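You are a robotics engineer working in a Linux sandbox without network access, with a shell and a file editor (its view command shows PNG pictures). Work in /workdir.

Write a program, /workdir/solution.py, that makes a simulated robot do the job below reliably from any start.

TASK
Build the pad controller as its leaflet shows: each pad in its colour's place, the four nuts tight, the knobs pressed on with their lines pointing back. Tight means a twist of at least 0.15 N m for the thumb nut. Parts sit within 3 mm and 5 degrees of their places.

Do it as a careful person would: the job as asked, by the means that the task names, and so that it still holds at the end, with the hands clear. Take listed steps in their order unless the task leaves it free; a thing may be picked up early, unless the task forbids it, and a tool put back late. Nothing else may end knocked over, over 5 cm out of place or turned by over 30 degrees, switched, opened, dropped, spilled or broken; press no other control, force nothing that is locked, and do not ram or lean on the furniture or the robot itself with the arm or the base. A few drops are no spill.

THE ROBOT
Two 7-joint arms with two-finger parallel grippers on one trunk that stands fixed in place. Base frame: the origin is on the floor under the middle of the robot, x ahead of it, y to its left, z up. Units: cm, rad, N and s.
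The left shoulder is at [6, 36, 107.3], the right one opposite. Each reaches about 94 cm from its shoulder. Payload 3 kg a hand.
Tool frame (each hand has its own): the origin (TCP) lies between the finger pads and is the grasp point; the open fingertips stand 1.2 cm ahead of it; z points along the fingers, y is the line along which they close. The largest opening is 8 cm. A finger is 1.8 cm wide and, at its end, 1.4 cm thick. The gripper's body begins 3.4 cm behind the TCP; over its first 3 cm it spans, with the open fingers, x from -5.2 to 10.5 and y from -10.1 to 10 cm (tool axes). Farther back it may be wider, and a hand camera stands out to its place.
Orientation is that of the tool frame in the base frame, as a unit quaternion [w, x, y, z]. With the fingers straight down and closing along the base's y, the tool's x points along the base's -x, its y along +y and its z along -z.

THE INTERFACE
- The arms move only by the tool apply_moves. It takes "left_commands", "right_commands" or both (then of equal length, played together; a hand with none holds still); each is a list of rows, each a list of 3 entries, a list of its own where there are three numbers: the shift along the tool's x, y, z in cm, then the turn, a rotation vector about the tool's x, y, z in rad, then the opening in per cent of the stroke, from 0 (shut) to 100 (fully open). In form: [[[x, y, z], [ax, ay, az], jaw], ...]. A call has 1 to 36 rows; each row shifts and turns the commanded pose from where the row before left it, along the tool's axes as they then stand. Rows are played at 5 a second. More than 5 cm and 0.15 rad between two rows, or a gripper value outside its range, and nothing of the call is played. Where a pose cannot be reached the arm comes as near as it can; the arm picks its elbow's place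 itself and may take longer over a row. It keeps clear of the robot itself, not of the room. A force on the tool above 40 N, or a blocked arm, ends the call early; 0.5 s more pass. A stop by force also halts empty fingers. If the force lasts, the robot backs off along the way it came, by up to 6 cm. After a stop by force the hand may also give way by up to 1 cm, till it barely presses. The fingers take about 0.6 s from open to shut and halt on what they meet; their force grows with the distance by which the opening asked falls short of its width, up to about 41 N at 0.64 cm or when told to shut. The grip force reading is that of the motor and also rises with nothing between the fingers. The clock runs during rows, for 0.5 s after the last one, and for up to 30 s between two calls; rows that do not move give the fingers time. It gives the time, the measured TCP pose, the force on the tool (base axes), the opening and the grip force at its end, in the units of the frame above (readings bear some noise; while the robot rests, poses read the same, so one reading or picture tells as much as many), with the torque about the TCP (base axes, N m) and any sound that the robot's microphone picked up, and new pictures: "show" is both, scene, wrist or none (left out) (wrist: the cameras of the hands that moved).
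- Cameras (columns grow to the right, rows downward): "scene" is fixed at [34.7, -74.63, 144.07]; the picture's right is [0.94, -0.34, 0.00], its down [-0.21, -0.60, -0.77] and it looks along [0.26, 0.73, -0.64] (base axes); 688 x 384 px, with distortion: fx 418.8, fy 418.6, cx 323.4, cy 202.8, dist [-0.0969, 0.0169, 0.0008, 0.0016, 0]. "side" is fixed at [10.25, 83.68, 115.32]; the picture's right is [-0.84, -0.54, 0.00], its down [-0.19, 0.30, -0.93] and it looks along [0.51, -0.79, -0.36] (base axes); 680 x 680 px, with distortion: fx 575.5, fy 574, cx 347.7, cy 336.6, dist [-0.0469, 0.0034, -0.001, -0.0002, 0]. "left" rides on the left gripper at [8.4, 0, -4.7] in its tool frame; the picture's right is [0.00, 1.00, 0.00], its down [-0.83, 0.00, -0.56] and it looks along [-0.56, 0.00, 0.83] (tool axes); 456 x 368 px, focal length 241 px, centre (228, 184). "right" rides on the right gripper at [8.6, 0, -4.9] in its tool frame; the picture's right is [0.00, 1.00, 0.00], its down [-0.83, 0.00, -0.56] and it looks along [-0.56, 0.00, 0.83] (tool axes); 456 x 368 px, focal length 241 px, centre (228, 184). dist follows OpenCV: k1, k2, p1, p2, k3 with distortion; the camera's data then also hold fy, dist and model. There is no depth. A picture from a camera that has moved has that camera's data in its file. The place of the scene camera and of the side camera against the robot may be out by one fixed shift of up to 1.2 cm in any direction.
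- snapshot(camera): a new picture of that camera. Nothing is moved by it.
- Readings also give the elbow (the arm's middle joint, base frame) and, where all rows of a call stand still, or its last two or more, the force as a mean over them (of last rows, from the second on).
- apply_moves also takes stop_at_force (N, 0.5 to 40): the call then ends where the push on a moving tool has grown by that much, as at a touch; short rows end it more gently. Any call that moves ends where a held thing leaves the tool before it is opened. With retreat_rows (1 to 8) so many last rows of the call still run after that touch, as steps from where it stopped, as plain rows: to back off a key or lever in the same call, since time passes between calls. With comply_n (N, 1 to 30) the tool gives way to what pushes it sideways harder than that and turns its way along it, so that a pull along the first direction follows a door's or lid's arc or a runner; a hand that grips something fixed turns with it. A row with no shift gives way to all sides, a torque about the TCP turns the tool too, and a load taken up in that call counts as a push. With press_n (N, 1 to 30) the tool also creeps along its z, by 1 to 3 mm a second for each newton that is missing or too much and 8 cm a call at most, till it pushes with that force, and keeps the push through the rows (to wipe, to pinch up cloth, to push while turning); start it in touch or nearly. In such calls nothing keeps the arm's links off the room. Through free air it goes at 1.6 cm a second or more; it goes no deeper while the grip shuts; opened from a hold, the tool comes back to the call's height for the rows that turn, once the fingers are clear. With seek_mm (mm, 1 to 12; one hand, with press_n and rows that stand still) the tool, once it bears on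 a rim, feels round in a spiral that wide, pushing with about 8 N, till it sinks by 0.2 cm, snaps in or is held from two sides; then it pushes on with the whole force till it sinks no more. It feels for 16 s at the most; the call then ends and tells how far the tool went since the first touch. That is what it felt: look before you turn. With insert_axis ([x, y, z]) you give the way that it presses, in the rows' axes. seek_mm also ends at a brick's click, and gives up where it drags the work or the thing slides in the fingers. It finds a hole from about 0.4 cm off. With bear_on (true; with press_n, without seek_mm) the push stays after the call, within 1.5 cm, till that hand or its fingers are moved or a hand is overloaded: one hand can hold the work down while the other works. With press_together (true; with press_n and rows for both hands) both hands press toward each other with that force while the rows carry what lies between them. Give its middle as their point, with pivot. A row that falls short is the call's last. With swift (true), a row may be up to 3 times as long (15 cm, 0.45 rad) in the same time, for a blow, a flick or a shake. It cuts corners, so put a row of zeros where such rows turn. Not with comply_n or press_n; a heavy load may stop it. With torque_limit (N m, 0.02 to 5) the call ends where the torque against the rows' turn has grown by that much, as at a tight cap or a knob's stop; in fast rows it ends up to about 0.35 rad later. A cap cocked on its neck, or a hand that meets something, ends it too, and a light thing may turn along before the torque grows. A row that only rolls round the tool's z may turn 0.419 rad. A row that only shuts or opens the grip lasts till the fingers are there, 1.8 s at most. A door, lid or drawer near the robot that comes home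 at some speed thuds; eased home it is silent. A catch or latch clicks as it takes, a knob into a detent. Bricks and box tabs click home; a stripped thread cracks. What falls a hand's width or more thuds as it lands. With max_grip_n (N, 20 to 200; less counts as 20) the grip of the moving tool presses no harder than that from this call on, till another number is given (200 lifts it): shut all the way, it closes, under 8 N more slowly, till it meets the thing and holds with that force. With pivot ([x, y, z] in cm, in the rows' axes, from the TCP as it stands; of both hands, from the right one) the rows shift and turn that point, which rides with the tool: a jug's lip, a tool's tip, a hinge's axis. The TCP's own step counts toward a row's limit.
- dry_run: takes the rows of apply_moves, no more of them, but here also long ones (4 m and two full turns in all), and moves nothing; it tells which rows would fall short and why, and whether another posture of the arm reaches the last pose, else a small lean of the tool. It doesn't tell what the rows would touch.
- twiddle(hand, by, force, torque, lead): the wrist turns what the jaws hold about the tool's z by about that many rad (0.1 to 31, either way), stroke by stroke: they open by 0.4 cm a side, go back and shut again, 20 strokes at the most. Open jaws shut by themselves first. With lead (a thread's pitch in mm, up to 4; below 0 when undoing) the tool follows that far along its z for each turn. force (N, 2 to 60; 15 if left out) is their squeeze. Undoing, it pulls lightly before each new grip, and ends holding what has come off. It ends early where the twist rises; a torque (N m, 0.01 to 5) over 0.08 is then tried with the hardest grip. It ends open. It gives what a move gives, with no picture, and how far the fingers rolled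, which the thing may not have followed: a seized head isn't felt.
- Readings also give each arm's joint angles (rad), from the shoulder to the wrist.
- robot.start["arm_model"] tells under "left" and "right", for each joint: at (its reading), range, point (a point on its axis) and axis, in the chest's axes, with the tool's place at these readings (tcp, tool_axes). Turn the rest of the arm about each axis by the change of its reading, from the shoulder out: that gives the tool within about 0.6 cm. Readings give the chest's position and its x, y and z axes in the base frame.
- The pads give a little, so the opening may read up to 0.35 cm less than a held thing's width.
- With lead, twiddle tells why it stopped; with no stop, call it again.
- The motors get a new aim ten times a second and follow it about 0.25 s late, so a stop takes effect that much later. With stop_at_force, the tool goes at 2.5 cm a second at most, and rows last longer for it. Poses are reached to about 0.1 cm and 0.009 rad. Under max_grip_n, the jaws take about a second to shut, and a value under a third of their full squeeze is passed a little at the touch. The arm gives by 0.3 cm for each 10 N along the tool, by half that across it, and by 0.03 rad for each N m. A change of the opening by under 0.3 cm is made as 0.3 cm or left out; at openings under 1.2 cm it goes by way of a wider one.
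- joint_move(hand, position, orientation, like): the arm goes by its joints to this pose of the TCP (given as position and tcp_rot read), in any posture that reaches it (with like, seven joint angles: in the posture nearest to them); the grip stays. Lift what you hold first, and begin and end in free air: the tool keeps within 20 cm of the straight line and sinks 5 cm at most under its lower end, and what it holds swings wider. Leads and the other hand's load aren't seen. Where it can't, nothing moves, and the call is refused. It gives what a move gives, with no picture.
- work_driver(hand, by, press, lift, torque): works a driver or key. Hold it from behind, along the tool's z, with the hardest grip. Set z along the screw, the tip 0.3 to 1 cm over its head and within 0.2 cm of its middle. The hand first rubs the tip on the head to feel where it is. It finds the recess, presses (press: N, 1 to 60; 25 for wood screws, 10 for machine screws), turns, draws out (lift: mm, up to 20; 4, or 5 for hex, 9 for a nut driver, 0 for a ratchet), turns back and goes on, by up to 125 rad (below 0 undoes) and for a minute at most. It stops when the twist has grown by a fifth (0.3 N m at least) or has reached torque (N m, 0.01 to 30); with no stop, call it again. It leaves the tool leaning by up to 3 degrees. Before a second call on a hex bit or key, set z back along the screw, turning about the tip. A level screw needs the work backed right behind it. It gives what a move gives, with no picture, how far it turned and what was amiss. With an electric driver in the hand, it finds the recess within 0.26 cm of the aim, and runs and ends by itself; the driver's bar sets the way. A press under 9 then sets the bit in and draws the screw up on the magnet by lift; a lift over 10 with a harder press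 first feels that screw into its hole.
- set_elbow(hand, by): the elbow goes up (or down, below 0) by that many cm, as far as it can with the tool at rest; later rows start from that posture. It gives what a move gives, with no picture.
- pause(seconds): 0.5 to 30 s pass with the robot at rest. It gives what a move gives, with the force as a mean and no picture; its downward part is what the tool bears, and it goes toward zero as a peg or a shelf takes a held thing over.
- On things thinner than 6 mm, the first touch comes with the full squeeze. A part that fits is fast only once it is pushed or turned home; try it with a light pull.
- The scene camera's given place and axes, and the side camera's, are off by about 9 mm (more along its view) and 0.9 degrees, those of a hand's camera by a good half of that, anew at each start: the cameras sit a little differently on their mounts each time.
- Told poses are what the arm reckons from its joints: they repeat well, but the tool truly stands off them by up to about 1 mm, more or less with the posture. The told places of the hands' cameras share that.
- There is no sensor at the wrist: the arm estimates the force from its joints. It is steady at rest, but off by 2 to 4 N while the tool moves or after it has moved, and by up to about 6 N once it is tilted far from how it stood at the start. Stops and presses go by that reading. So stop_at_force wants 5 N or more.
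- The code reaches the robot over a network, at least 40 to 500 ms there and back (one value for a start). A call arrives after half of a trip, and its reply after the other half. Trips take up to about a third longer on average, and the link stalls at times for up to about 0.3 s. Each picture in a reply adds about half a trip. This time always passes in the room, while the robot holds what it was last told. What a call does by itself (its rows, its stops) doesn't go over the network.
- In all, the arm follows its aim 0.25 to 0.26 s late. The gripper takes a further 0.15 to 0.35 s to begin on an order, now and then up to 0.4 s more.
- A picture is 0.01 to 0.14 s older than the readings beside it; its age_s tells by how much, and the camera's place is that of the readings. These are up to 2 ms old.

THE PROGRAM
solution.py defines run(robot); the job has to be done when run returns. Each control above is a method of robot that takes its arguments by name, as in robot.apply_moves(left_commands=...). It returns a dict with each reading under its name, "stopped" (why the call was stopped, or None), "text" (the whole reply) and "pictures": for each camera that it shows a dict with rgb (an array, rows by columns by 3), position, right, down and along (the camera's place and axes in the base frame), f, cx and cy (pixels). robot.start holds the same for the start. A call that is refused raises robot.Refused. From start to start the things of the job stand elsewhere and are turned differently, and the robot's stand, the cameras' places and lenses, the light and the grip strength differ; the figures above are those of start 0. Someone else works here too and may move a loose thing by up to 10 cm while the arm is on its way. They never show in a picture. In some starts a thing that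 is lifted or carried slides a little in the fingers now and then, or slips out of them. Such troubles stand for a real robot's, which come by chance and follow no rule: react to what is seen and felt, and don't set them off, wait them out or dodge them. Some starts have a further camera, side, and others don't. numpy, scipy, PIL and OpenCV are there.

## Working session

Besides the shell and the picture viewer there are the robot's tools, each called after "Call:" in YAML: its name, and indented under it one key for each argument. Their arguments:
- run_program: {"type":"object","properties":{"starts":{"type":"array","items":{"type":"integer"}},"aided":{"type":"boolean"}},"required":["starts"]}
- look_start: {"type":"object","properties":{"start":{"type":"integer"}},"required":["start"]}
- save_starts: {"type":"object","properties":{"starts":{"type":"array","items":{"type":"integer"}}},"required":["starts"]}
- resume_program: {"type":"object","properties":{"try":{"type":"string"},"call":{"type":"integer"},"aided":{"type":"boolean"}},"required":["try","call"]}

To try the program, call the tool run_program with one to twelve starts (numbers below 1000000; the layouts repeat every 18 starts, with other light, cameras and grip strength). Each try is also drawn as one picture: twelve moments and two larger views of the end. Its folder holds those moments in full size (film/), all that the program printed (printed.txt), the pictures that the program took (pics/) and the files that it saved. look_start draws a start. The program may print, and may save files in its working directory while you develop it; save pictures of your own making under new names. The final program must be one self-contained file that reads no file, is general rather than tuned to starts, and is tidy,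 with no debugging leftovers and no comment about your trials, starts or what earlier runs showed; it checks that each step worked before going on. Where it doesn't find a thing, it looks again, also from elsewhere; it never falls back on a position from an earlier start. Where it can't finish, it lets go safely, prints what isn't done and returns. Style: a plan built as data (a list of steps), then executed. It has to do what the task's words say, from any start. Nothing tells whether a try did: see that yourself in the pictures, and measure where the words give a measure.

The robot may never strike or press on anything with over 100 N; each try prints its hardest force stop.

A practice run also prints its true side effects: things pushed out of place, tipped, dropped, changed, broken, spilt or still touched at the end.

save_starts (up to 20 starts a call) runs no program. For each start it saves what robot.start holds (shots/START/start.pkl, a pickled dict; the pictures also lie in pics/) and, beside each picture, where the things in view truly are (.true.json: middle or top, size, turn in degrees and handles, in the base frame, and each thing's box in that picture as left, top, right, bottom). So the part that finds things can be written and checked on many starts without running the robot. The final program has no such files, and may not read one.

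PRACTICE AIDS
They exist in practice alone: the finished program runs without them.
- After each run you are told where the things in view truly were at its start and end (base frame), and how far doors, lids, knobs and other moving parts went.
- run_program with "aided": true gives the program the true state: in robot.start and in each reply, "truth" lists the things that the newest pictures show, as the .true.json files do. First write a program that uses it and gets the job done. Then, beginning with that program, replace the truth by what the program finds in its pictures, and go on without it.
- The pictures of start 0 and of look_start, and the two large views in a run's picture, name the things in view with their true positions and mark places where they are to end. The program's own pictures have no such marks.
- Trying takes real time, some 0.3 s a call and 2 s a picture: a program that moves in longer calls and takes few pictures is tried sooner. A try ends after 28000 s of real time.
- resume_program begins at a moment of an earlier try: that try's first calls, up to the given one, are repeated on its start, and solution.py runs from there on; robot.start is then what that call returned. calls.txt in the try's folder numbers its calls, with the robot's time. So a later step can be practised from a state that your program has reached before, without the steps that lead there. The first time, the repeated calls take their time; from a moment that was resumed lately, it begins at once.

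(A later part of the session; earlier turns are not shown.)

Call:
run_program:
  starts: [61,62,64,66,67,69,72,73,74,75,76,77]
  aided: true

```text
start 61: the program ran to its end; ended at 1273 s after 653 calls; force stops 0; side effects: none; picture: runs/035_start61/film.png
truly, at the start (base frame, cm): pad circuit board middle [74.7, 27.6, 77.3], turned -1.0 degrees; face plate middle [75.9, -23.6, 76.1], turned 178.0 degrees; yellow drum pad middle [53.2, -12.4, 74.7], turned 95.0 degrees; purple drum pad middle [53.7, 21.5, 74.7], turned 86.0 degrees; purple drum pad middle [65.7, -7.8, 74.7], turned -87.0 degrees; blue drum pad middle [66.4, 5.8, 74.7], turned 83.0 degrees; red drum pad middle [58.6, 3.9, 74.7], turned -53.0 degrees; yellow drum pad middle [56.3, 32.8, 74.7], turned 137.0 degrees; red drum pad middle [55.7, 12.7, 74.7], turned 155.0 degrees; blue drum pad middle [62.7, 16.0, 74.7], turned -68.0 degrees; thumb nut middle [57.0, -29.1, 74.7], turned 59.0 degrees; thumb nut middle [57.9, -17.4, 74.7], turned -75.0 degrees; thumb nut middle [77.8, -41.5, 74.7], turned -115.0 degrees; thumb nut middle [68.6, -35.7, 74.7], turned -148.0 degrees; black knob middle [64.8, 39.9, 74.9], turned -33.0 degrees; black knob middle [82.1, 41.2, 74.9], turned -155.0 degrees
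truly, at the end (base frame, cm): pad circuit board middle [69.7, 3.0, 76.9], turned -90.0 degrees; face plate middle [72.8, -9.8, 77.2], turned -134.0 degrees; yellow drum pad middle [69.7, 9.6, 76.5], turned 90.0 degrees; purple drum pad middle [69.7, 5.2, 76.5], turned 0.0 degrees; purple drum pad middle [69.7, 0.9, 76.5], turned 0.0 degrees; blue drum pad middle [69.7, -3.6, 76.5], turned 90.0 degrees; red drum pad middle [65.3, 0.8, 76.5], turned -90.0 degrees; yellow drum pad middle [65.3, 5.2, 76.5], turned 180.0 degrees; red drum pad middle [65.3, 9.6, 76.5], turned 90.0 degrees; blue drum pad middle [65.3, -3.5, 76.5], turned -90.0 degrees; thumb nut middle [57.0, -29.1, 74.7], turned 59.0 degrees; thumb nut middle [57.9, -17.4, 74.7], turned -75.0 degrees; thumb nut middle [77.8, -41.5, 74.7], turned -115.0 degrees; thumb nut middle [68.6, -35.7, 74.7], turned -148.0 degrees; black knob middle [64.8, 39.9, 74.9], turned -33.0 degrees; black knob middle [82.1, 41.2, 74.9], turned -155.0 degrees
bring the base within reach: the blue has slipped out of the fingers
lay the board on the base: the board has slipped out of the fingers
lay the board on the base: the board has slipped out of the fingers
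seat pad 1: the yellow has slipped out of the fingers
lay the face plate over the pads: the plate has slipped out of the fingers
lay the face plate over the pads: the fingers didn't close on the plate
lay the face plate over the pads: the fingers didn't close on the plate
lay the face plate over the pads: the fingers didn't close on the plate
lay the face plate over the pads: the fingers didn't close on the plate
lay the face plate over the pads: the fingers didn't close on the plate
lay the face plate over the pads: the fingers didn't close on the plate
lay the face plate over the pads: the fingers didn't close on the plate
Not done: lay the face plate over the pads; tighten nut 1; tighten nut 4; tighten nut 2; tighten nut 3; press on knob 1; press on knob 2; press on knob 3
calls 653 pics 145 sim 1272.8 real 1025 cpu 72

start 62: the program ran to its end; ended at 1177 s after 609 calls; force stops 0; side effects: none; picture: runs/035_start62/film.png
truly, at the start (base frame, cm): pad circuit board middle [68.3, 17.0, 77.3], turned 0.0 degrees; face plate middle [67.2, -29.5, 76.1], turned -180.0 degrees; yellow drum pad middle [60.7, -14.5, 74.7], turned -69.0 degrees; purple drum pad middle [55.5, 2.2, 74.7], turned 4.0 degrees; purple drum pad middle [50.0, -19.3, 74.7], turned -80.0 degrees; blue drum pad middle [61.3, -0.3, 74.7], turned -68.0 degrees; red drum pad middle [60.5, -7.0, 74.7], turned 78.0 degrees; yellow drum pad middle [54.3, -6.7, 74.7], turned -91.0 degrees; red drum pad middle [48.6, -33.6, 74.7], turned -130.0 degrees; blue drum pad middle [52.0, 20.7, 74.7], turned -43.0 degrees; thumb nut middle [60.8, -51.8, 74.7], turned -133.0 degrees; thumb nut middle [52.1, -40.2, 74.7], turned -90.0 degrees; thumb nut middle [61.9, -43.4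, 74.7], turned 138.0 degrees; thumb nut middle [77.9, -41.0, 74.7], turned -96.0 degrees; black knob middle [53.1, 28.2, 74.9], turned -65.0 degrees; black knob middle [80.9, 27.4, 74.9], turned 52.0 degrees
truly, at the end (base frame, cm): pad circuit board middle [69.0, -7.0, 76.9], turned -90.0 degrees; face plate middle [67.2, -29.5, 76.1], turned -180.0 degrees; yellow drum pad middle [54.3, -13.3, 74.7], turned -75.0 degrees; purple drum pad middle [55.5, 2.2, 74.7], turned 4.0 degrees; purple drum pad middle [68.9, -4.8, 76.5], turned 0.0 degrees; blue drum pad middle [51.5, 8.3, 74.7], turned -74.0 degrees; red drum pad middle [54.4, 1.8, 76.2], turned 78.0 degrees; yellow drum pad middle [68.9, -0.4, 76.5], turned -90.0 degrees; red drum pad middle [48.6, -33.6, 74.7], turned -130.0 degrees; blue drum pad middle [52.0, 20.7, 74.7], turned -43.0 degrees; thumb nut middle [60.8, -51.8, 74.7], turned -133.0 degrees; thumb nut middle [52.1, -40.2, 74.7], turned -90.0 degrees; thumb nut middle [61.9, -43.4, 74.7], turned 138.0 degrees; thumb nut middle [77.9, -41.0, 74.7], turned -96.0 degrees; black knob middle [53.1, 28.2, 74.9], turned -65.0 degrees; black knob middle [80.9, 27.4, 74.9], turned 52.0 degrees
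bring the base within reach: the red has slipped out of the fingers
lay the board on the base: the board has slipped out of the fingers
seat pad 3: no purple is to be found
seat pad 3: no purple is to be found
seat pad 3: no purple is to be found
seat pad 3: no purple is to be found
seat pad 3: no purple is to be found
seat pad 3: no purple is to be found
seat pad 3: no purple is to be found
seat pad 3: no purple is to be found
Not done: seat pad 3; seat pad 4; seat pad 5; seat pad 7; seat pad 8; seat pad 6; lay the face plate over the pads; tighten nut 1; tighten nut 4; tighten nut 2; tighten nut 3; press on knob 1; press on knob 2; press on knob 3
calls 609 pics 210 sim 1177.1 real 849 cpu 42

start 64: the program ran to its end; ended at 2444 s after 1228 calls; force stops 0; side effects: none; picture: runs/035_start64/film.png
truly, at the start (base frame, cm): pad circuit board middle [64.5, 27.1, 77.3], turned -2.0 degrees; face plate middle [66.6, -24.1, 76.1], turned 174.0 degrees; yellow drum pad middle [53.4, 7.6, 74.7], turned 119.0 degrees; purple drum pad middle [47.7, 17.5, 74.7], turned 151.0 degrees; purple drum pad middle [47.2, -10.4, 74.7], turned -94.0 degrees; blue drum pad middle [54.9, 1.8, 74.7], turned -94.0 degrees; red drum pad middle [45.7, -3.2, 74.7], turned 92.0 degrees; yellow drum pad middle [44.8, -19.0, 74.7], turned -122.0 degrees; red drum pad middle [56.1, -45.7, 74.7], turned -28.0 degrees; blue drum pad middle [46.6, 32.5, 74.7], turned -144.0 degrees; thumb nut middle [49.7, -47.5, 74.7], turned 13.0 degrees; thumb nut middle [46.4, -33.8, 74.7], turned 121.0 degrees; thumb nut middle [84.6, -26.4, 74.7], turned -3.0 degrees; thumb nut middle [77.1, -45.8, 74.7], turned -66.0 degrees; black knob middle [47.3, 41.5, 74.9], turned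 -148.0 degrees; black knob middle [65.8, 41.6, 74.9], turned -83.0 degrees
truly, at the end (base frame, cm): pad circuit board middle [65.3, 3.0, 76.9], turned -90.0 degrees; face plate middle [65.3, 3.0, 76.6], turned -90.0 degrees; yellow drum pad middle [65.3, 9.6, 76.5], turned 90.0 degrees; purple drum pad middle [65.3, 5.2, 76.5], turned 90.0 degrees; purple drum pad middle [65.3, 0.8, 76.5], turned -180.0 degrees; blue drum pad middle [65.3, -3.6, 76.5], turned -180.0 degrees; red drum pad middle [60.9, 9.6, 76.5], turned -180.0 degrees; yellow drum pad middle [60.9, 5.2, 76.5], turned -90.0 degrees; red drum pad middle [60.9, 0.8, 76.5], turned 0.0 degrees; blue drum pad middle [60.9, -3.6, 76.5], turned -180.0 degrees; thumb nut middle [60.4, -8.1, 77.5], turned -70.0 degrees; thumb nut middle [70.3, 14.1, 77.5], turned 71.0 degrees; thumb nut middle [70.4, -8.1, 77.5], turned 11.0 degrees; thumb nut middle [60.3, 14.1, 77.5], turned -147.0 degrees; black knob middle [70.2, -2.2, 77.7], turned -90.0 degrees; black knob middle [70.2, 8.2, 77.7], turned -90.0 degrees
bring the base within reach: the blue isn't as it was seen
lay the board on the base: the board has slipped out of the fingers
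seat pad 1: the yellow has slipped out of the fingers
seat pad 3: the purple has slipped out of the fingers
seat pad 4: the blue has slipped out of the fingers
lay the face plate over the pads: the plate has slipped out of the fingers
tighten nut 2: the nut has slipped out of the fingers
The controller is built.
calls 1228 pics 210 sim 2443.7 real 2313 cpu 72

start 66: the program ran to its end; ended at 3469 s after 1687 calls; force stops 0; side effects: none; picture: runs/035_start66/film.png
truly, at the start (base frame, cm): pad circuit board middle [70.4, 29.5, 77.3], turned -1.0 degrees; face plate middle [67.5, -22.0, 76.1], turned -180.0 degrees; yellow drum pad middle [52.4, 23.9, 74.7], turned 123.0 degrees; purple drum pad middle [50.8, 37.6, 74.7], turned 111.0 degrees; purple drum pad middle [48.9, -9.6, 74.7], turned 54.0 degrees; blue drum pad middle [60.2, 4.3, 74.7], turned -118.0 degrees; red drum pad middle [60.8, -2.4, 74.7], turned -82.0 degrees; yellow drum pad middle [51.4, 15.0, 74.7], turned 32.0 degrees; red drum pad middle [49.6, -24.3, 74.7], turned -163.0 degrees; blue drum pad middle [59.0, 12.0, 74.7], turned -87.0 degrees; thumb nut middle [55.8, -10.3, 74.7], turned -64.0 degrees; thumb nut middle [91.1, -18.9, 74.7], turned 163.0 degrees; thumb nut middle [70.4, -34.5, 74.7], turned 98.0 degrees; thumb nut middle [78.3, -36.5, 74.7], turned 122.0 degrees; black knob middle [51.7, 29.2, 74.9], turned -83.0 degrees; black knob middle [61.6, 41.1, 74.9], turned -127.0 degrees
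truly, at the end (base frame, cm): pad circuit board middle [68.5, 3.0, 76.9], turned -90.0 degrees; face plate middle [68.5, 3.0, 76.6], turned -90.0 degrees; yellow drum pad middle [64.1, 5.2, 76.5], turned -180.0 degrees; purple drum pad middle [68.5, 0.8, 76.5], turned 90.0 degrees; purple drum pad middle [68.5, 5.2, 76.5], turned 0.0 degrees; blue drum pad middle [68.6, -3.6, 76.5], turned -180.0 degrees; red drum pad middle [64.1, 9.6, 76.5], turned 0.0 degrees; yellow drum pad middle [68.5, 9.6, 76.5], turned 0.0 degrees; red drum pad middle [64.1, 0.8, 76.5], turned -180.0 degrees; blue drum pad middle [64.2, -3.6, 76.5], turned -90.0 degrees; thumb nut middle [73.4, 14.1, 77.5], turned -27.0 degrees; thumb nut middle [63.4, 14.1, 77.5], turned 85.0 degrees; thumb nut middle [73.5, -8.1, 77.5], turned 93.0 degrees; thumb nut middle [63.5, -8.1, 77.5], turned 132.0 degrees; black knob middle [73.4, 8.3, 77.7], turned -91.0 degrees; black knob middle [71.5, 6.6, 77.7], turned -58.0 degrees
bring the base within reach: the red has slipped out of the fingers
seat pad 4: the blue has slipped out of the fingers
seat pad 7: the red has slipped out of the fingers
seat pad 6: the yellow has slipped out of the fingers
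lay the face plate over the pads: the plate has slipped out of the fingers
tighten nut 4: the nut has slipped out of the fingers
tighten nut 2: the nut has slipped out of the fingers
press on knob 2: the knob has slipped out of the fingers
press on knob 3: no knob is to be found
press on knob 3: no knob is to be found
press on knob 3: no knob is to be found
press on knob 3: no knob is to be found
press on knob 3: no knob is to be found
press on knob 3: no knob is to be found
press on knob 3: no knob is to be found
press on knob 3: no knob is to be found
Not done: press on knob 3
calls 1687 pics 423 sim 3469.1 real 2950 cpu 79

start 67: the program ran to its end; ended at 994 s after 527 calls; force stops 0; side effects: none; picture: runs/035_start67/film.png
truly, at the start (base frame, cm): pad circuit board middle [58.1, 22.1, 77.3], turned -3.0 degrees; face plate middle [55.9, -27.9, 76.1], turned -179.0 degrees; yellow drum pad middle [41.5, 4.6, 74.7], turned 59.0 degrees; purple drum pad middle [39.8, 18.6, 74.7], turned 60.0 degrees; purple drum pad middle [38.1, -13.6, 74.7], turned 176.0 degrees; blue drum pad middle [51.1, 4.0, 74.7], turned -106.0 degrees; red drum pad middle [44.4, -10.7, 74.7], turned -112.0 degrees; yellow drum pad middle [51.2, -12.0, 74.7], turned -45.0 degrees; red drum pad middle [38.6, -20.5, 74.7], turned 54.0 degrees; blue drum pad middle [52.2, -3.2, 74.7], turned -69.0 degrees; thumb nut middle [56.1, -43.0, 74.7], turned 24.0 degrees; thumb nut middle [45.5, -49.1, 74.7], turned 104.0 degrees; thumb nut middle [58.2, -50.0, 74.7], turned -99.0 degrees; thumb nut middle [80.9, -19.5, 74.7], turned 167.0 degrees; black knob middle [41.6, 25.1, 74.9], turned 81.0 degrees; black knob middle [52.6, 35.9, 74.9], turned -128.0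 degrees
truly, at the end (base frame, cm): 
bring the base within reach: the blue isn't as it was seen
bring the base within reach: the blue has slipped out of the fingers
lay the board on the base: the board has slipped out of the fingers
seat pad 8: the blue has slipped out of the fingers
seat pad 8: the fingers didn't close on the blue
seat pad 8: the fingers didn't close on the blue
seat pad 8: the fingers didn't close on the blue
seat pad 8: the fingers didn't close on the blue
seat pad 8: the fingers didn't close on the blue
seat pad 8: the fingers didn't close on the blue
seat pad 8: the fingers didn't close on the blue
Not done: seat pad 8; seat pad 6; lay the face plate over the pads; tighten nut 1; tighten nut 4; tighten nut 2; tighten nut 3; press on knob 1; press on knob 2; press on knob 3
calls 527 pics 128 sim 993.8 real 788 cpu 42

start 69: the program ran to its end; ended at 1243 s after 635 calls; force stops 0; side effects: none; picture: runs/035_start69/film.png
truly, at the start (base frame, cm): pad circuit board middle [73.3, 12.5, 77.3], turned -2.0 degrees; face plate middle [74.6, -35.2, 76.1], turned -177.0 degrees; yellow drum pad middle [60.0, -47.9, 74.7], turned 98.0 degrees; purple drum pad middle [56.3, 13.3, 74.7], turned -55.0 degrees; purple drum pad middle [61.7, -16.9, 74.7], turned -87.0 degrees; blue drum pad middle [64.2, -2.5, 74.7], turned 157.0 degrees; red drum pad middle [64.3, -10.3, 74.7], turned -112.0 degrees; yellow drum pad middle [53.8, 1.3, 74.7], turned -57.0 degrees; red drum pad middle [55.8, -12.5, 74.7], turned -5.0 degrees; blue drum pad middle [58.0, -26.3, 74.7], turned -50.0 degrees; thumb nut middle [58.9, -42.5, 74.7], turned 161.0 degrees; thumb nut middle [68.5, -46.2, 74.7], turned 64.0 degrees; thumb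 nut middle [73.7, -49.5, 74.7], turned 53.0 degrees; thumb nut middle [86.4, -49.2, 74.7], turned 158.0 degrees; black knob middle [55.2, 23.8, 74.9], turned -52.0 degrees; black knob middle [68.2, 25.6, 74.9], turned -128.0 degrees
truly, at the end (base frame, cm): pad circuit board middle [65.8, -11.7, 76.9], turned -86.0 degrees; face plate middle [72.3, -26.4, 76.6], turned -138.0 degrees; yellow drum pad middle [61.2, -9.8, 76.5], turned 94.0 degrees; purple drum pad middle [65.9, -13.9, 76.5], turned -86.0 degrees; purple drum pad middle [65.7, -9.5, 76.5], turned 4.0 degrees; blue drum pad middle [61.8, -18.6, 76.5], turned 94.0 degrees; red drum pad middle [60.9, -5.4, 76.5], turned 4.0 degrees; yellow drum pad middle [65.3, -5.1, 76.5], turned -86.0 degrees; red drum pad middle [61.5, -14.1, 76.5], turned -86.0 degrees; blue drum pad middle [66.2, -18.3, 76.5], turned 4.0 degrees; thumb nut middle [58.9, -42.5, 74.7], turned 161.0 degrees; thumb nut middle [68.5, -46.2, 74.7], turned 64.0 degrees; thumb nut middle [73.7, -49.5, 74.7], turned 53.0 degrees; thumb nut middle [86.4, -49.2, 74.7], turned 158.0 degrees; black knob middle [55.2, 23.8, 74.9], turned -52.0 degrees; black knob middle [68.2, 25.6, 74.9], turned -128.0 degrees
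bring the base within reach: the blue has slipped out of the fingers
seat pad 1: the yellow has slipped out of the fingers
seat pad 2: the purple has slipped out of the fingers
lay the face plate over the pads: the plate has slipped out of the fingers
lay the face plate over the pads: the fingers didn't close on the plate
lay the face plate over the pads: the fingers didn't close on the plate
lay the face plate over the pads: the fingers didn't close on the plate
lay the face plate over the pads: the fingers didn't close on the plate
lay the face plate over the pads: the fingers didn't close on the plate
lay the face plate over the pads: the fingers didn't close on the plate
lay the face plate over the pads: the fingers didn't close on the plate
Not done: lay the face plate over the pads; tighten nut 1; tighten nut 4; tighten nut 2; tighten nut 3; press on knob 1; press on knob 2; press on knob 3
calls 635 pics 142 sim 1243.2 real 1010 cpu 68

start 72: the program ran to its end; ended at 2836 s after 1330 calls; force stops 0; side effects: none; picture: runs/035_start72/film.png
truly, at the start (base frame, cm): pad circuit board middle [68.9, 32.8, 77.3], turned 7.0 degrees; face plate middle [67.0, -17.7, 76.1], turned 176.0 degrees; yellow drum pad middle [61.4, 3.8, 74.7], turned -79.0 degrees; purple drum pad middle [57.6, 12.1, 74.7], turned 33.0 degrees; purple drum pad middle [48.4, -8.2, 74.7], turned -61.0 degrees; blue drum pad middle [50.4, 7.8, 74.7], turned 64.0 degrees; red drum pad middle [51.0, 20.0, 74.7], turned -24.0 degrees; yellow drum pad middle [55.3, 1.3, 74.7], turned 98.0 degrees; red drum pad middle [58.7, -4.9, 74.7], turned -67.0 degrees; blue drum pad middle [57.4, 19.2, 74.7], turned 116.0 degrees; thumb nut middle [59.3, -33.4, 74.7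], turned -135.0 degrees; thumb nut middle [65.3, -38.5, 74.7], turned 54.0 degrees; thumb nut middle [53.2, -37.6, 74.7], turned 56.0 degrees; thumb nut middle [71.3, -30.8, 74.7], turned 43.0 degrees; black knob middle [55.3, 44.5, 74.9], turned -83.0 degrees; black knob middle [68.9, 46.0, 74.9], turned -67.0 degrees
truly, at the end (base frame, cm): pad circuit board middle [68.0, 8.0, 76.9], turned -90.0 degrees; face plate middle [68.1, 8.0, 76.6], turned -90.0 degrees; yellow drum pad middle [63.6, 10.1, 76.5], turned -90.0 degrees; purple drum pad middle [68.0, 10.2, 76.5], turned -90.0 degrees; purple drum pad middle [68.0, 5.8, 76.5], turned 0.0 degrees; blue drum pad middle [68.1, 1.4, 76.5], turned 90.0 degrees; red drum pad middle [63.6, 14.5, 76.5], turned -90.0 degrees; yellow drum pad middle [68.0, 14.6, 76.5], turned 90.0 degrees; red drum pad middle [63.7, 5.7, 76.5], turned -90.0 degrees; blue drum pad middle [63.7, 1.4, 76.5], turned 90.0 degrees; thumb nut middle [73.0, 19.1, 77.5], turned -175.0 degrees; thumb nut middle [63.2, -3.2, 77.5], turned -57.0 degrees; thumb nut middle [63.0, 19.0, 77.5], turned 139.0 degrees; thumb nut middle [73.2, -3.1, 77.5], turned -67.0 degrees; black knob middle [72.9, 8.0, 77.7], turned -92.0 degrees; black knob middle [72.9, 13.2, 77.7], turned -91.0 degrees
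lay the board on the base: the board has slipped out of the fingers
seat pad 2: the purple has slipped out of the fingers
lay the face plate over the pads: the plate has slipped out of the fingers
tighten nut 1: the nut has slipped out of the fingers
tighten nut 4: the nut has slipped out of the fingers
press on knob 3: the knob has slipped out of the fingers
The controller is built.
calls 1330 pics 233 sim 2835.4 real 2630 cpu 73

start 73: the program ran to its end; ended at 2284 s after 1148 calls; force stops 2, the hardest at 40 N; side effects: none; picture: runs/035_start73/film.png
truly, at the start (base frame, cm): pad circuit board middle [67.0, 18.3, 77.3], turned 4.0 degrees; face plate middle [64.0, -30.0, 76.1], turned -179.0 degrees; yellow drum pad middle [57.1, -10.6, 74.7], turned -99.0 degrees; purple drum pad middle [45.9, 17.8, 74.7], turned 109.0 degrees; purple drum pad middle [46.5, -14.5, 74.7], turned -59.0 degrees; blue drum pad middle [55.0, 5.0, 74.7], turned 43.0 degrees; red drum pad middle [43.6, -27.4, 74.7], turned 107.0 degrees; yellow drum pad middle [57.3, -4.6, 74.7], turned -98.0 degrees; red drum pad middle [53.2, -16.9, 74.7], turned -80.0 degrees; blue drum pad middle [45.4, -0.6, 74.7], turned -125.0 degrees; thumb nut middle [48.9, -41.5, 74.7], turned 145.0 degrees; thumb nut middle [48.2, -36.7, 74.7], turned -108.0 degrees; thumb nut middle [55.6, -41.3, 74.7], turned -66.0 degrees; thumb nut middle [81.2, -31.8, 74.7], turned -96.0 degrees; black knob middle [48.6, 27.8, 74.9], turned -33.0 degrees; black knob middle [53.4, 33.0, 74.9], turned -138.0 degrees
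truly, at the end (base frame, cm): pad circuit board middle [66.5, -7.1, 76.9], turned -89.0 degrees; face plate middle [66.4, -7.1, 76.6], turned -89.0 degrees; yellow drum pad middle [66.4, -0.5, 76.5], turned -89.0 degrees; purple drum pad middle [66.5, -9.3, 76.5], turned 1.0 degrees; purple drum pad middle [66.4, -4.9, 76.5], turned -89.0 degrees; blue drum pad middle [62.1, -13.7, 76.5], turned 1.0 degrees; red drum pad middle [62.1, -9.4, 76.5], turned -179.0 degrees; yellow drum pad middle [62.0, -5.0, 76.5], turned -89.0 degrees; red drum pad middle [62.0, -0.5, 76.5], turned 91.0 degrees; blue drum pad middle [66.5, -13.7, 76.5], turned -89.0 degrees; thumb nut middle [61.3, 4.0, 77.5], turned 173.0 degrees; thumb nut middle [61.5, -18.2, 77.5], turned -179.0 degrees; thumb nut middle [71.5, -18.1, 77.5], turned 67.0 degrees; thumb nut middle [71.3, 4.1, 77.5], turned 179.0 degrees; black knob middle [71.4, -7.0, 77.7], turned -89.0 degrees; black knob middle [71.4, -12.2, 77.7], turned -89.0 degrees
lay the board on the base: the board has slipped out of the fingers
seat pad 1: the yellow has slipped out of the fingers
seat pad 1: the yellow isn't as it was seen
seat pad 4: the blue has slipped out of the fingers
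seat pad 5: the red has slipped out of the fingers
seat pad 7: the red has slipped out of the fingers
lay the face plate over the pads: the plate has slipped out of the fingers
tighten nut 2: the nut has slipped out of the fingers
The controller is built.
calls 1148 pics 201 sim 2283.8 real 2176 cpu 55

start 74: the program ran to its end; ended at 2697 s after 1165 calls; force stops 0; side effects: none; picture: runs/035_start74/film.png
truly, at the start (base frame, cm): pad circuit board middle [58.5, 13.7, 77.3], turned 5.0 degrees; face plate middle [58.9, -39.1, 76.1], turned -179.0 degrees; yellow drum pad middle [45.8, -10.5, 74.7], turned -94.0 degrees; purple drum pad middle [40.8, 16.3, 74.7], turned -153.0 degrees; purple drum pad middle [50.4, -22.8, 74.7], turned -6.0 degrees; blue drum pad middle [48.6, -28.4, 74.7], turned -88.0 degrees; red drum pad middle [37.4, -14.7, 74.7], turned -82.0 degrees; yellow drum pad middle [42.0, -0.6, 74.7], turned -35.0 degrees; red drum pad middle [50.1, -3.5, 74.7], turned -66.0 degrees; blue drum pad middle [52.1, -12.6, 74.7], turned 131.0 degrees; thumb nut middle [47.8, -49.8, 74.7], turned -157.0 degrees; thumb nut middle [41.0, -23.9, 74.7], turned 24.0 degrees; thumb nut middle [42.0, -56.2, 74.7], turned -174.0 degrees; thumb nut middle [76.3, -54.7, 74.7], turned 68.0 degrees; black knob middle [44.3, 26.2, 74.9], turned -70.0 degrees; black knob middle [49.7, 27.7, 74.9], turned -108.0 degrees
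truly, at the end (base frame, cm): pad circuit board middle [59.2, -11.9, 76.9], turned -90.0 degrees; face plate middle [59.1, -11.9, 76.6], turned -90.0 degrees; yellow drum pad middle [59.2, -5.4, 76.5], turned -90.0 degrees; purple drum pad middle [59.1, -14.2, 76.5], turned -180.0 degrees; purple drum pad middle [59.2, -9.8, 76.5], turned 90.0 degrees; blue drum pad middle [59.1, -18.6, 76.5], turned -90.0 degrees; red drum pad middle [54.8, -14.2, 76.5], turned -90.0 degrees; yellow drum pad middle [54.8, -9.8, 76.5], turned -90.0 degrees; red drum pad middle [54.8, -5.4, 76.5], turned -90.0 degrees; blue drum pad middle [54.8, -18.6, 76.5], turned 90.0 degrees; thumb nut middle [54.1, -23.0, 77.5], turned 163.0 degrees; thumb nut middle [64.1, -0.8, 77.5], turned -52.0 degrees; thumb nut middle [64.1, -23.0, 77.5], turned 123.0 degrees; thumb nut middle [54.1, -0.8, 77.5], turned 125.0 degrees; black knob middle [64.1, -17.1, 77.7], turned -89.0 degrees; black knob middle [64.1, -11.9, 77.7], turned -93.0 degrees
bring the base within reach: the purple has slipped out of the fingers
bring the base within reach: the fingers didn't close on the purple
bring the base within reach: the fingers didn't close on the purple
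bring the base within reach: the red isn't as it was seen
lay the board on the base: the board has slipped out of the fingers
seat pad 1: the yellow has slipped out of the fingers
seat pad 5: the red has slipped out of the fingers
lay the face plate over the pads: the plate has slipped out of the fingers
tighten nut 2: the nut has slipped out of the fingers
The controller is built.
calls 1165 pics 201 sim 2697.0 real 2616 cpu 60

start 75: the program ran to its end; ended at 2916 s after 1409 calls; force stops 0; side effects: none; picture: runs/035_start75/film.png
truly, at the start (base frame, cm): pad circuit board middle [61.2, 21.0, 77.3], turned -2.0 degrees; face plate middle [64.1, -26.6, 76.1], turned -180.0 degrees; yellow drum pad middle [50.9, -7.9, 74.7], turned -106.0 degrees; purple drum pad middle [50.6, 9.3, 74.7], turned -130.0 degrees; purple drum pad middle [39.8, -16.3, 74.7], turned -81.0 degrees; blue drum pad middle [46.2, 3.0, 74.7], turned 166.0 degrees; red drum pad middle [39.8, 25.1, 74.7], turned 119.0 degrees; yellow drum pad middle [42.8, 31.6, 74.7], turned 12.0 degrees; red drum pad middle [46.5, -14.4, 74.7], turned 119.0 degrees; blue drum pad middle [43.8, 9.4, 74.7], turned 163.0 degrees; thumb nut middle [43.0, -24.8, 74.7], turned -95.0 degrees; thumb nut middle [76.7, -42.9, 74.7], turned 12.0 degrees; thumb nut middle [45.2, -20.2, 74.7], turned 147.0 degrees; thumb nut middle [56.2, -48.2, 74.7], turned 17.0 degrees; black knob middle [43.4, 37.9, 74.9], turned -45.0 degrees; black knob middle [56.5, 36.2, 74.9], turned -151.0 degrees
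truly, at the end (base frame, cm): pad circuit board middle [60.6, -1.9, 76.9], turned -90.0 degrees; face plate middle [60.6, -1.8, 76.6], turned -90.0 degrees; yellow drum pad middle [60.6, 4.8, 76.5], turned -90.0 degrees; purple drum pad middle [60.6, 0.4, 76.5], turned 180.0 degrees; purple drum pad middle [60.6, -4.0, 76.5], turned 90.0 degrees; blue drum pad middle [60.6, -8.5, 76.5], turned 180.0 degrees; red drum pad middle [56.2, -4.0, 76.5], turned 90.0 degrees; yellow drum pad middle [56.2, 0.4, 76.5], turned -90.0 degrees; red drum pad middle [56.2, 4.8, 76.5], turned 90.0 degrees; blue drum pad middle [56.1, -8.4, 76.5], turned 180.0 degrees; thumb nut middle [55.6, -12.9, 77.5], turned -126.0 degrees; thumb nut middle [65.6, -13.0, 77.5], turned -140.0 degrees; thumb nut middle [65.6, 9.2, 77.5], turned 93.0 degrees; thumb nut middle [55.6, 9.3, 77.5], turned 57.0 degrees; black knob middle [65.5, -7.1, 77.7], turned -86.0 degrees; black knob middle [65.5, -1.9, 77.7], turned -85.0 degrees
lay the board on the base: the board has slipped out of the fingers
seat pad 1: the yellow has slipped out of the fingers
seat pad 3: the purple has slipped out of the fingers
seat pad 5: the red has slipped out of the fingers
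seat pad 5: the red has slipped out of the fingers
seat pad 8: the blue has slipped out of the fingers
lay the face plate over the pads: the plate has slipped out of the fingers
tighten nut 3: the nut has slipped out of the fingers
press on knob 2: the knob has slipped out of the fingers
The controller is built.
calls 1409 pics 268 sim 2916.2 real 2658 cpu 81

start 76: the program ran to its end; ended at 2197 s after 1150 calls; force stops 0; side effects: none; picture: runs/035_start76/film.png
truly, at the start (base frame, cm): pad circuit board middle [72.5, 28.0, 77.3], turned 0.0 degrees; face plate middle [74.1, -27.2, 76.1], turned -176.0 degrees; yellow drum pad middle [65.9, 4.9, 74.7], turned 49.0 degrees; purple drum pad middle [54.9, 18.1, 74.7], turned -68.0 degrees; purple drum pad middle [56.7, -2.8, 74.7], turned -75.0 degrees; blue drum pad middle [55.2, 26.4, 74.7], turned -81.0 degrees; red drum pad middle [57.3, -33.7, 74.7], turned -77.0 degrees; yellow drum pad middle [56.9, -20.2, 74.7], turned -92.0 degrees; red drum pad middle [64.6, -3.3, 74.7], turned -65.0 degrees; blue drum pad middle [64.0, 13.6, 74.7], turned 66.0 degrees; thumb nut middle [64.6, -13.2, 74.7], turned -15.0 degrees; thumb nut middle [54.9, -24.8, 74.7], turned -82.0 degrees; thumb nut middle [66.8, -45.5, 74.7], turned 34.0 degrees; thumb nut middle [76.5, -41.5, 74.7], turned -62.0 degrees; black knob middle [56.4, 33.1, 74.9], turned 116.0 degrees; black knob middle [81.9, 43.8, 74.9], turned 26.0 degrees
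truly, at the end (base frame, cm): pad circuit board middle [69.3, 3.1, 76.9], turned -89.0 degrees; face plate middle [69.3, 3.0, 76.6], turned -89.0 degrees; yellow drum pad middle [69.2, 9.6, 76.5], turned 1.0 degrees; purple drum pad middle [69.4, 0.9, 76.5], turned 1.0 degrees; purple drum pad middle [69.3, 5.3, 76.5], turned 1.0 degrees; blue drum pad middle [65.0, -3.6, 76.5], turned -89.0 degrees; red drum pad middle [65.0, 0.8, 76.5], turned -89.0 degrees; yellow drum pad middle [64.9, 5.2, 76.5], turned -89.0 degrees; red drum pad middle [64.8, 9.6, 76.5], turned 1.0 degrees; blue drum pad middle [69.4, -3.5, 76.5], turned 91.0 degrees; thumb nut middle [74.1, 14.2, 77.5], turned -132.0 degrees; thumb nut middle [64.4, -8.1, 77.5], turned -16.0 degrees; thumb nut middle [74.4, -8.0, 77.5], turned 2.0 degrees; thumb nut middle [64.1, 14.1, 77.5], turned 97.0 degrees; black knob middle [74.1, 8.3, 77.7], turned -94.0 degrees; black knob middle [74.2, 3.1, 77.7], turned -94.0 degrees
bring the base within reach: the red isn't as it was seen
bring the base within reach: the red has slipped out of the fingers
lay the board on the base: the board has slipped out of the fingers
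seat pad 2: the purple has slipped out of the fingers
tighten nut 2: the nut has slipped out of the fingers
tighten nut 3: the nut has slipped out of the fingers
The controller is built.
calls 1150 pics 185 sim 2197.5 real 2156 cpu 54

start 77: the program ran to its end; ended at 2951 s after 1405 calls; force stops 0; side effects: none; picture: runs/035_start77/film.png
truly, at the start (base frame, cm): pad circuit board middle [73.8, 32.6, 77.3], turned -5.0 degrees; face plate middle [75.1, -19.1, 76.1], turned -178.0 degrees; yellow drum pad middle [58.5, 12.8, 74.7], turned -177.0 degrees; purple drum pad middle [62.3, 3.8, 74.7], turned 12.0 degrees; purple drum pad middle [57.4, -15.2, 74.7], turned 20.0 degrees; blue drum pad middle [65.7, 15.1, 74.7], turned -106.0 degrees; red drum pad middle [54.4, 1.7, 74.7], turned -179.0 degrees; yellow drum pad middle [55.1, 35.0, 74.7], turned -65.0 degrees; red drum pad middle [62.9, -3.3, 74.7], turned -110.0 degrees; blue drum pad middle [53.2, 16.2, 74.7], turned 87.0 degrees; thumb nut middle [63.8, -30.3, 74.7], turned -93.0 degrees; thumb nut middle [55.6, -28.8, 74.7], turned 70.0 degrees; thumb nut middle [73.2, -32.5, 74.7], turned -137.0 degrees; thumb nut middle [86.7, -31.0, 74.7], turned 46.0 degrees; black knob middle [57.8, 46.4, 74.9], turned -15.0 degrees; black knob middle [74.7, 46.7, 74.9], turned 94.0 degrees
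truly, at the end (base frame, cm): pad circuit board middle [68.0, 7.9, 76.9], turned -90.0 degrees; face plate middle [68.0, 7.9, 76.6], turned -90.0 degrees; yellow drum pad middle [67.9, 14.5, 76.5], turned -180.0 degrees; purple drum pad middle [68.0, 10.1, 76.5], turned 0.0 degrees; purple drum pad middle [68.0, 5.7, 76.5], turned 90.0 degrees; blue drum pad middle [68.0, 1.3, 76.5], turned -89.0 degrees; red drum pad middle [63.6, 14.4, 76.5], turned -90.0 degrees; yellow drum pad middle [63.6, 10.0, 76.5], turned -90.0 degrees; red drum pad middle [63.6, 5.7, 76.5], turned -180.0 degrees; blue drum pad middle [63.6, 1.2, 76.5], turned 90.0 degrees; thumb nut middle [62.9, 19.0, 77.5], turned -150.0 degrees; thumb nut middle [72.9, 19.0, 77.5], turned 46.0 degrees; thumb nut middle [73.0, -3.2, 77.5], turned -76.0 degrees; thumb nut middle [63.0, -3.2, 77.5], turned 79.0 degrees; black knob middle [72.8, 13.1, 77.7], turned -90.0 degrees; black knob middle [72.9, 2.7, 77.7], turned -91.0 degrees
bring the base within reach: the blue has slipped out of the fingers
lay the board on the base: the board has slipped out of the fingers
seat pad 1: the yellow has slipped out of the fingers
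lay the face plate over the pads: the plate has slipped out of the fingers
tighten nut 1: the nut has slipped out of the fingers
tighten nut 4: the nut has slipped out of the fingers
tighten nut 2: the nut has slipped out of the fingers
press on knob 1: the knob has slipped out of the fingers
press on knob 2: the knob has slipped out of the fingers
press on knob 3: the knob has slipped out of the fingers
The controller is built.
calls 1405 pics 256 sim 2950.7 real 2748 cpu 80
```

```bash
cd /workdir; for s in 75 76; do echo "### $s"; awk '/== press on knob 1/{f=1} f' runs/035_start$s/log.txt | grep -E "==|part pick|inhand|fit bring|> fit_on|> wiggle|snap|mv . (press|set_jaw)" | cut -c1-175 | awk '/mv . press/{p=$0;next} {if(p)print p;p="";print}' | head -42; done
```

```text
### 75
1226 == press on knob 1 2557.4
1231   part pick knob [67.863 33.170 74.000 y-1.018 t0.000 0.000] d [ 0.079 -0.085  0.   ] 0.050 share 0.96 55 true [56.5 36.2 74.9] -151.0 tilt 0 [74.0, 75.8]
1234     mv l set_jaw [67.89 33.2  75.81] e [0.03 0.03 0.03] [-0.005  0.003 -0.002] F [-2.   0.2  0.5] w 1.91 g 40.9 q 0.2 0.7 -0.1 1.9 0.2 0.5 0.2
1237   inhand knob  [ 0.026 -0.     1.784] d [ 0.    -0.    -0.024] [-0.     0.     0.131]
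1237   fit bring_over 404 [60.518 -1.785 76.725 y-1.573 t0.000 0.000] d [-0.039  0.024  0.025] -0.000 share 0.99 92
1237 > fit_on left [65.428 3.406 76.855 y-1.573 t0.000 0.000] 1.6 0.4
1254     mv l press [65.52  3.38 78.71] e [ 0.05 -0.03  1.17] [-0.002 -0.006  0.001] F [-7.4  2.9 21.8] w 1.91 g 41.0 q 0.5 0.8 -0.0 1.7 0.0 0.7 0.4
1255   TEXT heard: snap
1255     mv l press [65.53  3.41 78.62] e [ 0.06 -0.    1.28] [ 0.002 -0.006  0.003] F [-8.8  3.9 23.9] w 1.91 g 40.9 q 0.5 0.8 -0.0 1.7 0.0 0.7 0.4
1257     mv l set_jaw [65.49  3.43 78.72] e [0.02 0.02 0.1 ] [ 0.002 -0.    -0.005] F [-1.  -0.7  0.2] w 3.0 g 0.0 q 0.5 0.8 -0.0 1.7 0.0 0.7 0.4
1259 == press on knob 2 2617.0
1263   part pick knob [56.396 36.198 74.000 y-2.624 t0.000 0.000] d [ 0.044 -0.013  0.   ] -0.044 share 0.91 52 true [56.5 36.2 74.9] -151.0 tilt 0 [74.0, 75.8]
1266     mv l set_jaw [56.43 36.19 75.87] e [ 0.03 -0.01  0.09] [0.004 0.002 0.002] F [-1.8 -0.4  0.8] w 1.85 g 41.1 q 0.0 0.5 -0.0 2.3 0.0 0.3 -1.1
1269     mv l set_jaw [65.37 -1.82 81.39] e [-0.06 -0.03  0.02] [ 0.002 -0.004  0.004] F [-1.5  0.5 -0.8] w 0.0 g 31.6 q 0.7 0.8 -0.1 1.5 0.1 0.8 0.5
1269 == recover
1289 == press on knob 2 2698.8
1318   part pick knob [65.317 -0.290 77.725 y-1.198 t-0.364 0.931] d [-0.018 -0.018  0.   ] 0.024 share 0.88 50 true [65.1  0.6 77.7] -69.0 tilt 88 [76.7, 78.7]
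1321     mv l set_jaw [64.96  0.57 78.52] e [-0.03  0.02  0.  ] [-0.002  0.001 -0.001] F [-1.5  0.9  2.4] w 1.85 g 41.2 q 0.6 0.8 -0.0 1.6 0.0 0.7 -0.7
1329     mv l set_jaw [44.11 -5.6  75.92] e [-0.07  0.02  0.04] [-0.001 -0.001 -0.002] F [ 0.  -0.2  2.3] w 2.84 g 0.0 q 1.2 0.7 -0.2 1.9 -0.8 0.9 -0.7
1341   part pick knob [43.759 -5.993 74.000 y-2.359 t0.000 0.000] d [-0.068 -0.024  0.   ] -0.051 share 0.93 53 true [43.8 -6.  74.9] -135.0 tilt 0 [74.0, 75.8]
1344     mv l set_jaw [43.76 -5.98 75.79] e [0.   0.01 0.01] [-0.    -0.     0.002] F [-2.7 -0.1  2.4] w 1.85 g 41.1 q 1.1 0.6 -0.3 2.1 0.4 0.4 -0.2
1347   inhand knob  [-0.009 -0.     1.74 ] d [-0.    -0.    -0.047] [-0.    -0.     0.084]
1347   fit bring_over 404 [60.577 -1.782 76.761 y-1.572 t0.000 0.000] d [0.076 0.019 0.061] 0.000 share 1.00 85
1347 > fit_on left [65.477 -1.786 76.891 y-1.572 t0.000 0.000] 1.6 0.4
1364     mv l press [65.52 -1.83 78.7 ] e [ 0.06 -0.03  1.17] [-0.003 -0.004  0.   ] F [-8.8  4.8 23.1] w 1.85 g 40.4 q 0.9 0.9 -0.5 1.5 0.5 0.8 0.4
1365   TEXT heard: snap
1365     mv l press [65.51 -1.8  78.61] e [0.05 0.   1.28] [-0.001 -0.004  0.   ] F [-9.6  6.  26. ] w 1.85 g 40.9 q 0.9 0.9 -0.5 1.5 0.5 0.8 0.4
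1367     mv l set_jaw [65.46 -1.76 78.61] e [-0.    0.04 -0.  ] [-0.001 -0.002  0.   ] F [-0.4  0.6  1.5] w 2.94 g 0.0 q 0.9 0.9 -0.5 1.5 0.5 0.8 0.4
1369 == press on knob 3 2842.1
1379   part pick knob [43.398 37.865 74.000 y-0.789 t0.000 0.000] d [0.009 0.012 0.   ] 0.046 share 0.93 53 true [43.4 37.9 74.9] -45.0 tilt 0 [74.0, 75.8]
1382     mv l set_jaw [43.43 37.83 75.72] e [ 0.03 -0.04 -0.06] [0.001 0.007 0.003] F [-2.4 -1.   1.2] w 1.85 g 41.1 q 0.3 0.4 -0.2 2.7 0.7 0.1 0.2
1385   inhand knob  [-0.009  0.     1.663] d [ 0.     0.    -0.054] [0.    0.    0.083]
1385   fit bring_over 404 [60.548 -1.808 76.743 y-1.572 t0.000 0.000] d [-0.03  -0.026  0.043] -0.001 share 1.00 66
1385 > fit_on left [65.440 -7.015 76.873 y-1.572 t0.000 0.000] 1.6 0.4
1403     mv l press [65.49 -7.08 78.6 ] e [ 0.07 -0.06  1.37] [ 0.007 -0.003 -0.009] F [-8.8  6.5 26.1] w 1.85 g 41.1 q 0.8 1.0 -0.2 1.3 0.2 0.9 0.6
1404   TEXT heard: snap
1404     mv l press [65.49 -7.07 78.51] e [ 0.07 -0.05  1.48] [ 0.007 -0.005 -0.009] F [-10.5   7.8  28.8] w 1.85 g 41.0 q 0.8 1.0 -0.2 1.3 0.2 0.8 0.6
1406     mv l set_jaw [65.44 -7.05 78.47] e [ 0.02 -0.03 -0.04] [ 0.007 -0.003 -0.009] F [ 0.1 -0.4  0.5] w 2.97 g 0.1 q 0.8 1.0 -0.2 1.3 0.2 0.8 0.6
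### 76
1009 == press on knob 1 1942.6
1017   part pick knob [56.430 33.025 74.000 y2.025 t0.000 0.000] d [ 0.027 -0.015  0.   ] 0.050 share 0.95 54 true [56.4 33.1 74.9] 116.0 tilt 0 [74.0, 75.8]
1020     mv l set_jaw [56.46 33.12 75.74] e [ 0.03  0.1  -0.04] [-0.005  0.005  0.004] F [-0.1 -2.2 -1.2] w 1.85 g 39.8 q -0.2 0.5 0.2 2.3 -0.3 0.3 -2.4
1023   inhand knob  [-0.057 -0.     1.701] d [-0.    -0.    -0.036] [ 0.     0.    -0.083]
1023   fit bring_over 404 [69.330 3.069 76.719 y-1.552 t0.000 0.000] d [0.007 0.052 0.019] 0.005 share 0.97 89
1023 > fit_on left [74.132 8.360 76.849 y-1.552 t0.000 0.000] 1.6 0.4
1038     mv l press [74.04  8.35 78.67] e [-0.06  0.02  0.78] [ 0.001 -0.004  0.003] F [-7.3  3.  13.3] w 1.85 g 39.8 q 0.5 1.0 -0.2 1.3 0.2 0.8 0.2
1039   TEXT heard: snap
1039     mv l press [74.02  8.37 78.58] e [-0.08  0.04  0.89] [ 0.001 -0.004  0.003] F [-8.6  3.9 15.5] w 1.85 g 40.1 q 0.5 1.0 -0.2 1.3 0.2 0.8 0.2
1041     mv l set_jaw [74.16  8.33 78.56] e [ 0.06 -0.   -0.02] [ 0.001 -0.004  0.003] F [ 0.6  0.3 -1.1] w 2.95 g 0.0 q 0.5 1.0 -0.2 1.3 0.2 0.8 0.2
1043 == press on knob 2 2002.1
1047   part pick knob [81.994 43.790 74.000 y0.486 t0.000 0.000] d [-0.011 -0.081  0.   ] -0.023 share 0.65 37 true [81.9 43.8 74.9] 26.0 tilt 0 [74.0, 75.8]
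1050     mv l set_jaw [82.02 43.76 75.81] e [ 0.03 -0.03  0.03] [-0.001  0.002 -0.004] F [ 0.9 -1.2 -1.2] w 1.93 g 40.3 q -0.2 1.1 0.1 1.1 -0.2 0.9 -2.2
1058     mv l set_jaw [78.79 39.75 75.7 ] e [ 0.05  0.02 -0.01] [-0.002 -0.001 -0.   ] F [ 1.3 -1.  -1. ] w 2.92 g 0.1 q -0.2 1.0 0.2 1.3 -0.3 0.8 -2.8
1065   part pick knob [78.699 39.760 74.000 y-0.296 t0.000 0.000] d [-0.14  -0.034  0.   ] -0.068 share 0.96 55 true [78.7 39.7 74.9] -18.0 tilt 0 [74.0, 75.8]
1068     mv l set_jaw [78.67 39.69 75.74] e [-0.03 -0.07 -0.04] [ 0.     0.003 -0.   ] F [ 0.1 -1.6 -0.8] w 1.85 g 40.0 q 0.3 1.1 -0.5 1.3 0.6 0.9 0.9
1071   inhand knob  [-0.076  0.     1.722] d [-0.     0.    -0.014] [-0.     0.    -0.068]
1071   fit bring_over 404 [69.326 3.074 76.735 y-1.552 t0.000 0.000] d [-0.004  0.005  0.035] 0.001 share 0.94 96
1071 > fit_on left [74.225 3.168 76.865 y-1.552 t0.000 0.000] 1.6 0.4
1087     mv l press [74.18  3.1  78.65] e [ 0.01 -0.08  0.98] [-0.002 -0.001  0.002] F [-10.5   5.5  16.2] w 1.85 g 40.4 q 0.6 1.1 -0.2 1.2 0.3 0.9 0.3
1088   TEXT heard: snap
1088     mv l press [74.17  3.14 78.56] e [-0.   -0.04  1.09] [ 0.    -0.001  0.002] F [-10.4   5.3  18.1] w 1.85 g 39.6 q 0.6 1.1 -0.2 1.2 0.3 0.9 0.3
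1090     mv l set_jaw [74.17  3.15 78.56] e [-0.   -0.03 -0.  ] [0.    0.001 0.002] F [-0.4  0.3 -1.4] w 2.95 g 0.0 q 0.6 1.1 -0.2 1.2 0.3 0.9 0.3
1092 == press on knob 3 2077.8
1096   part pick knob [93.583 32.559 74.000 y-2.513 t0.000 0.000] d [-0.047 -0.124  0.   ] 0.043 share 0.59 23 true [74.1  8.3 77.7] -94.0 tilt 0 [76.8, 78.6]
1099     mv l set_jaw [93.12 32.63 76.47] e [-0.03 -0.02 -0.01] [-0.004  0.005 -0.002] F [-1.3 -1.7 -2.6] w 1.84 g 40.0 q -0.2 1.4 0.4 0.9 -0.6 0.1 -3.1
1107     mv l set_jaw [54.72 19.94 76.56] e [-0.05 -0.05 -0.01] [0.004 0.005 0.   ] F [-1.1 -1.2 -2. ] w 2.83 g 0.1 q 1.2 0.8 -0.7 2.5 0.1 -0.4 -2.3
1123   part pick knob [54.853 19.870 74.000 y-2.021 t0.000 0.000] d [-0.075  0.024  0.   ] 0.004 share 0.95 54 true [74.1  8.3 77.7] -94.0 tilt 0 [76.8, 78.6]
1126     mv r set_jaw [54.87 19.87 75.75] e [ 0.02  0.   -0.03] [-0.002  0.002 -0.006] F [1.7 1.  0.6] w 1.85 g 40.1 q 0.8 1.0 0.1 1.3 -0.1 0.8 1.4
1129   inhand knob  [0.013 0.    1.781] d [0.    0.    0.032] [0.    0.    0.032]
1129   fit bring_over 404 [69.302 3.001 76.653 y-1.558 t0.000 0.000] d [-0.024 -0.073 -0.047] -0.006 share 1.00 64
1129 > fit_on right [74.270 -2.134 76.783 y-1.558 t0.000 0.000] 1.6 0.4
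1144     mv r press [74.29 -2.08 78.65] e [-0.02  0.04  1.38] [ 0.003 -0.004  0.004] F [-13.8  -6.4  23.9] w 1.85 g 39.6 q 0.3 1.1 0.2 1.1 -0.2 0.9 0.5
1145   TEXT heard: snap
1145     mv r press [74.28 -2.11 78.54] e [-0.03  0.01  1.47] [ 0.003 -0.006  0.004] F [-13.7  -8.1  26.6] w 1.85 g 40.1 q 0.3 1.1 0.2 1.1 -0.2 0.9 0.5
1147     mv r set_jaw [74.3  -2.12 78.55] e [-0.01  0.    0.01] [0.005 0.002 0.004] F [ 0.6 -0.3  1.4] w 2.95 g 0.0 q 0.3 1.1 0.2 1.1 -0.2 0.9 0.5
```

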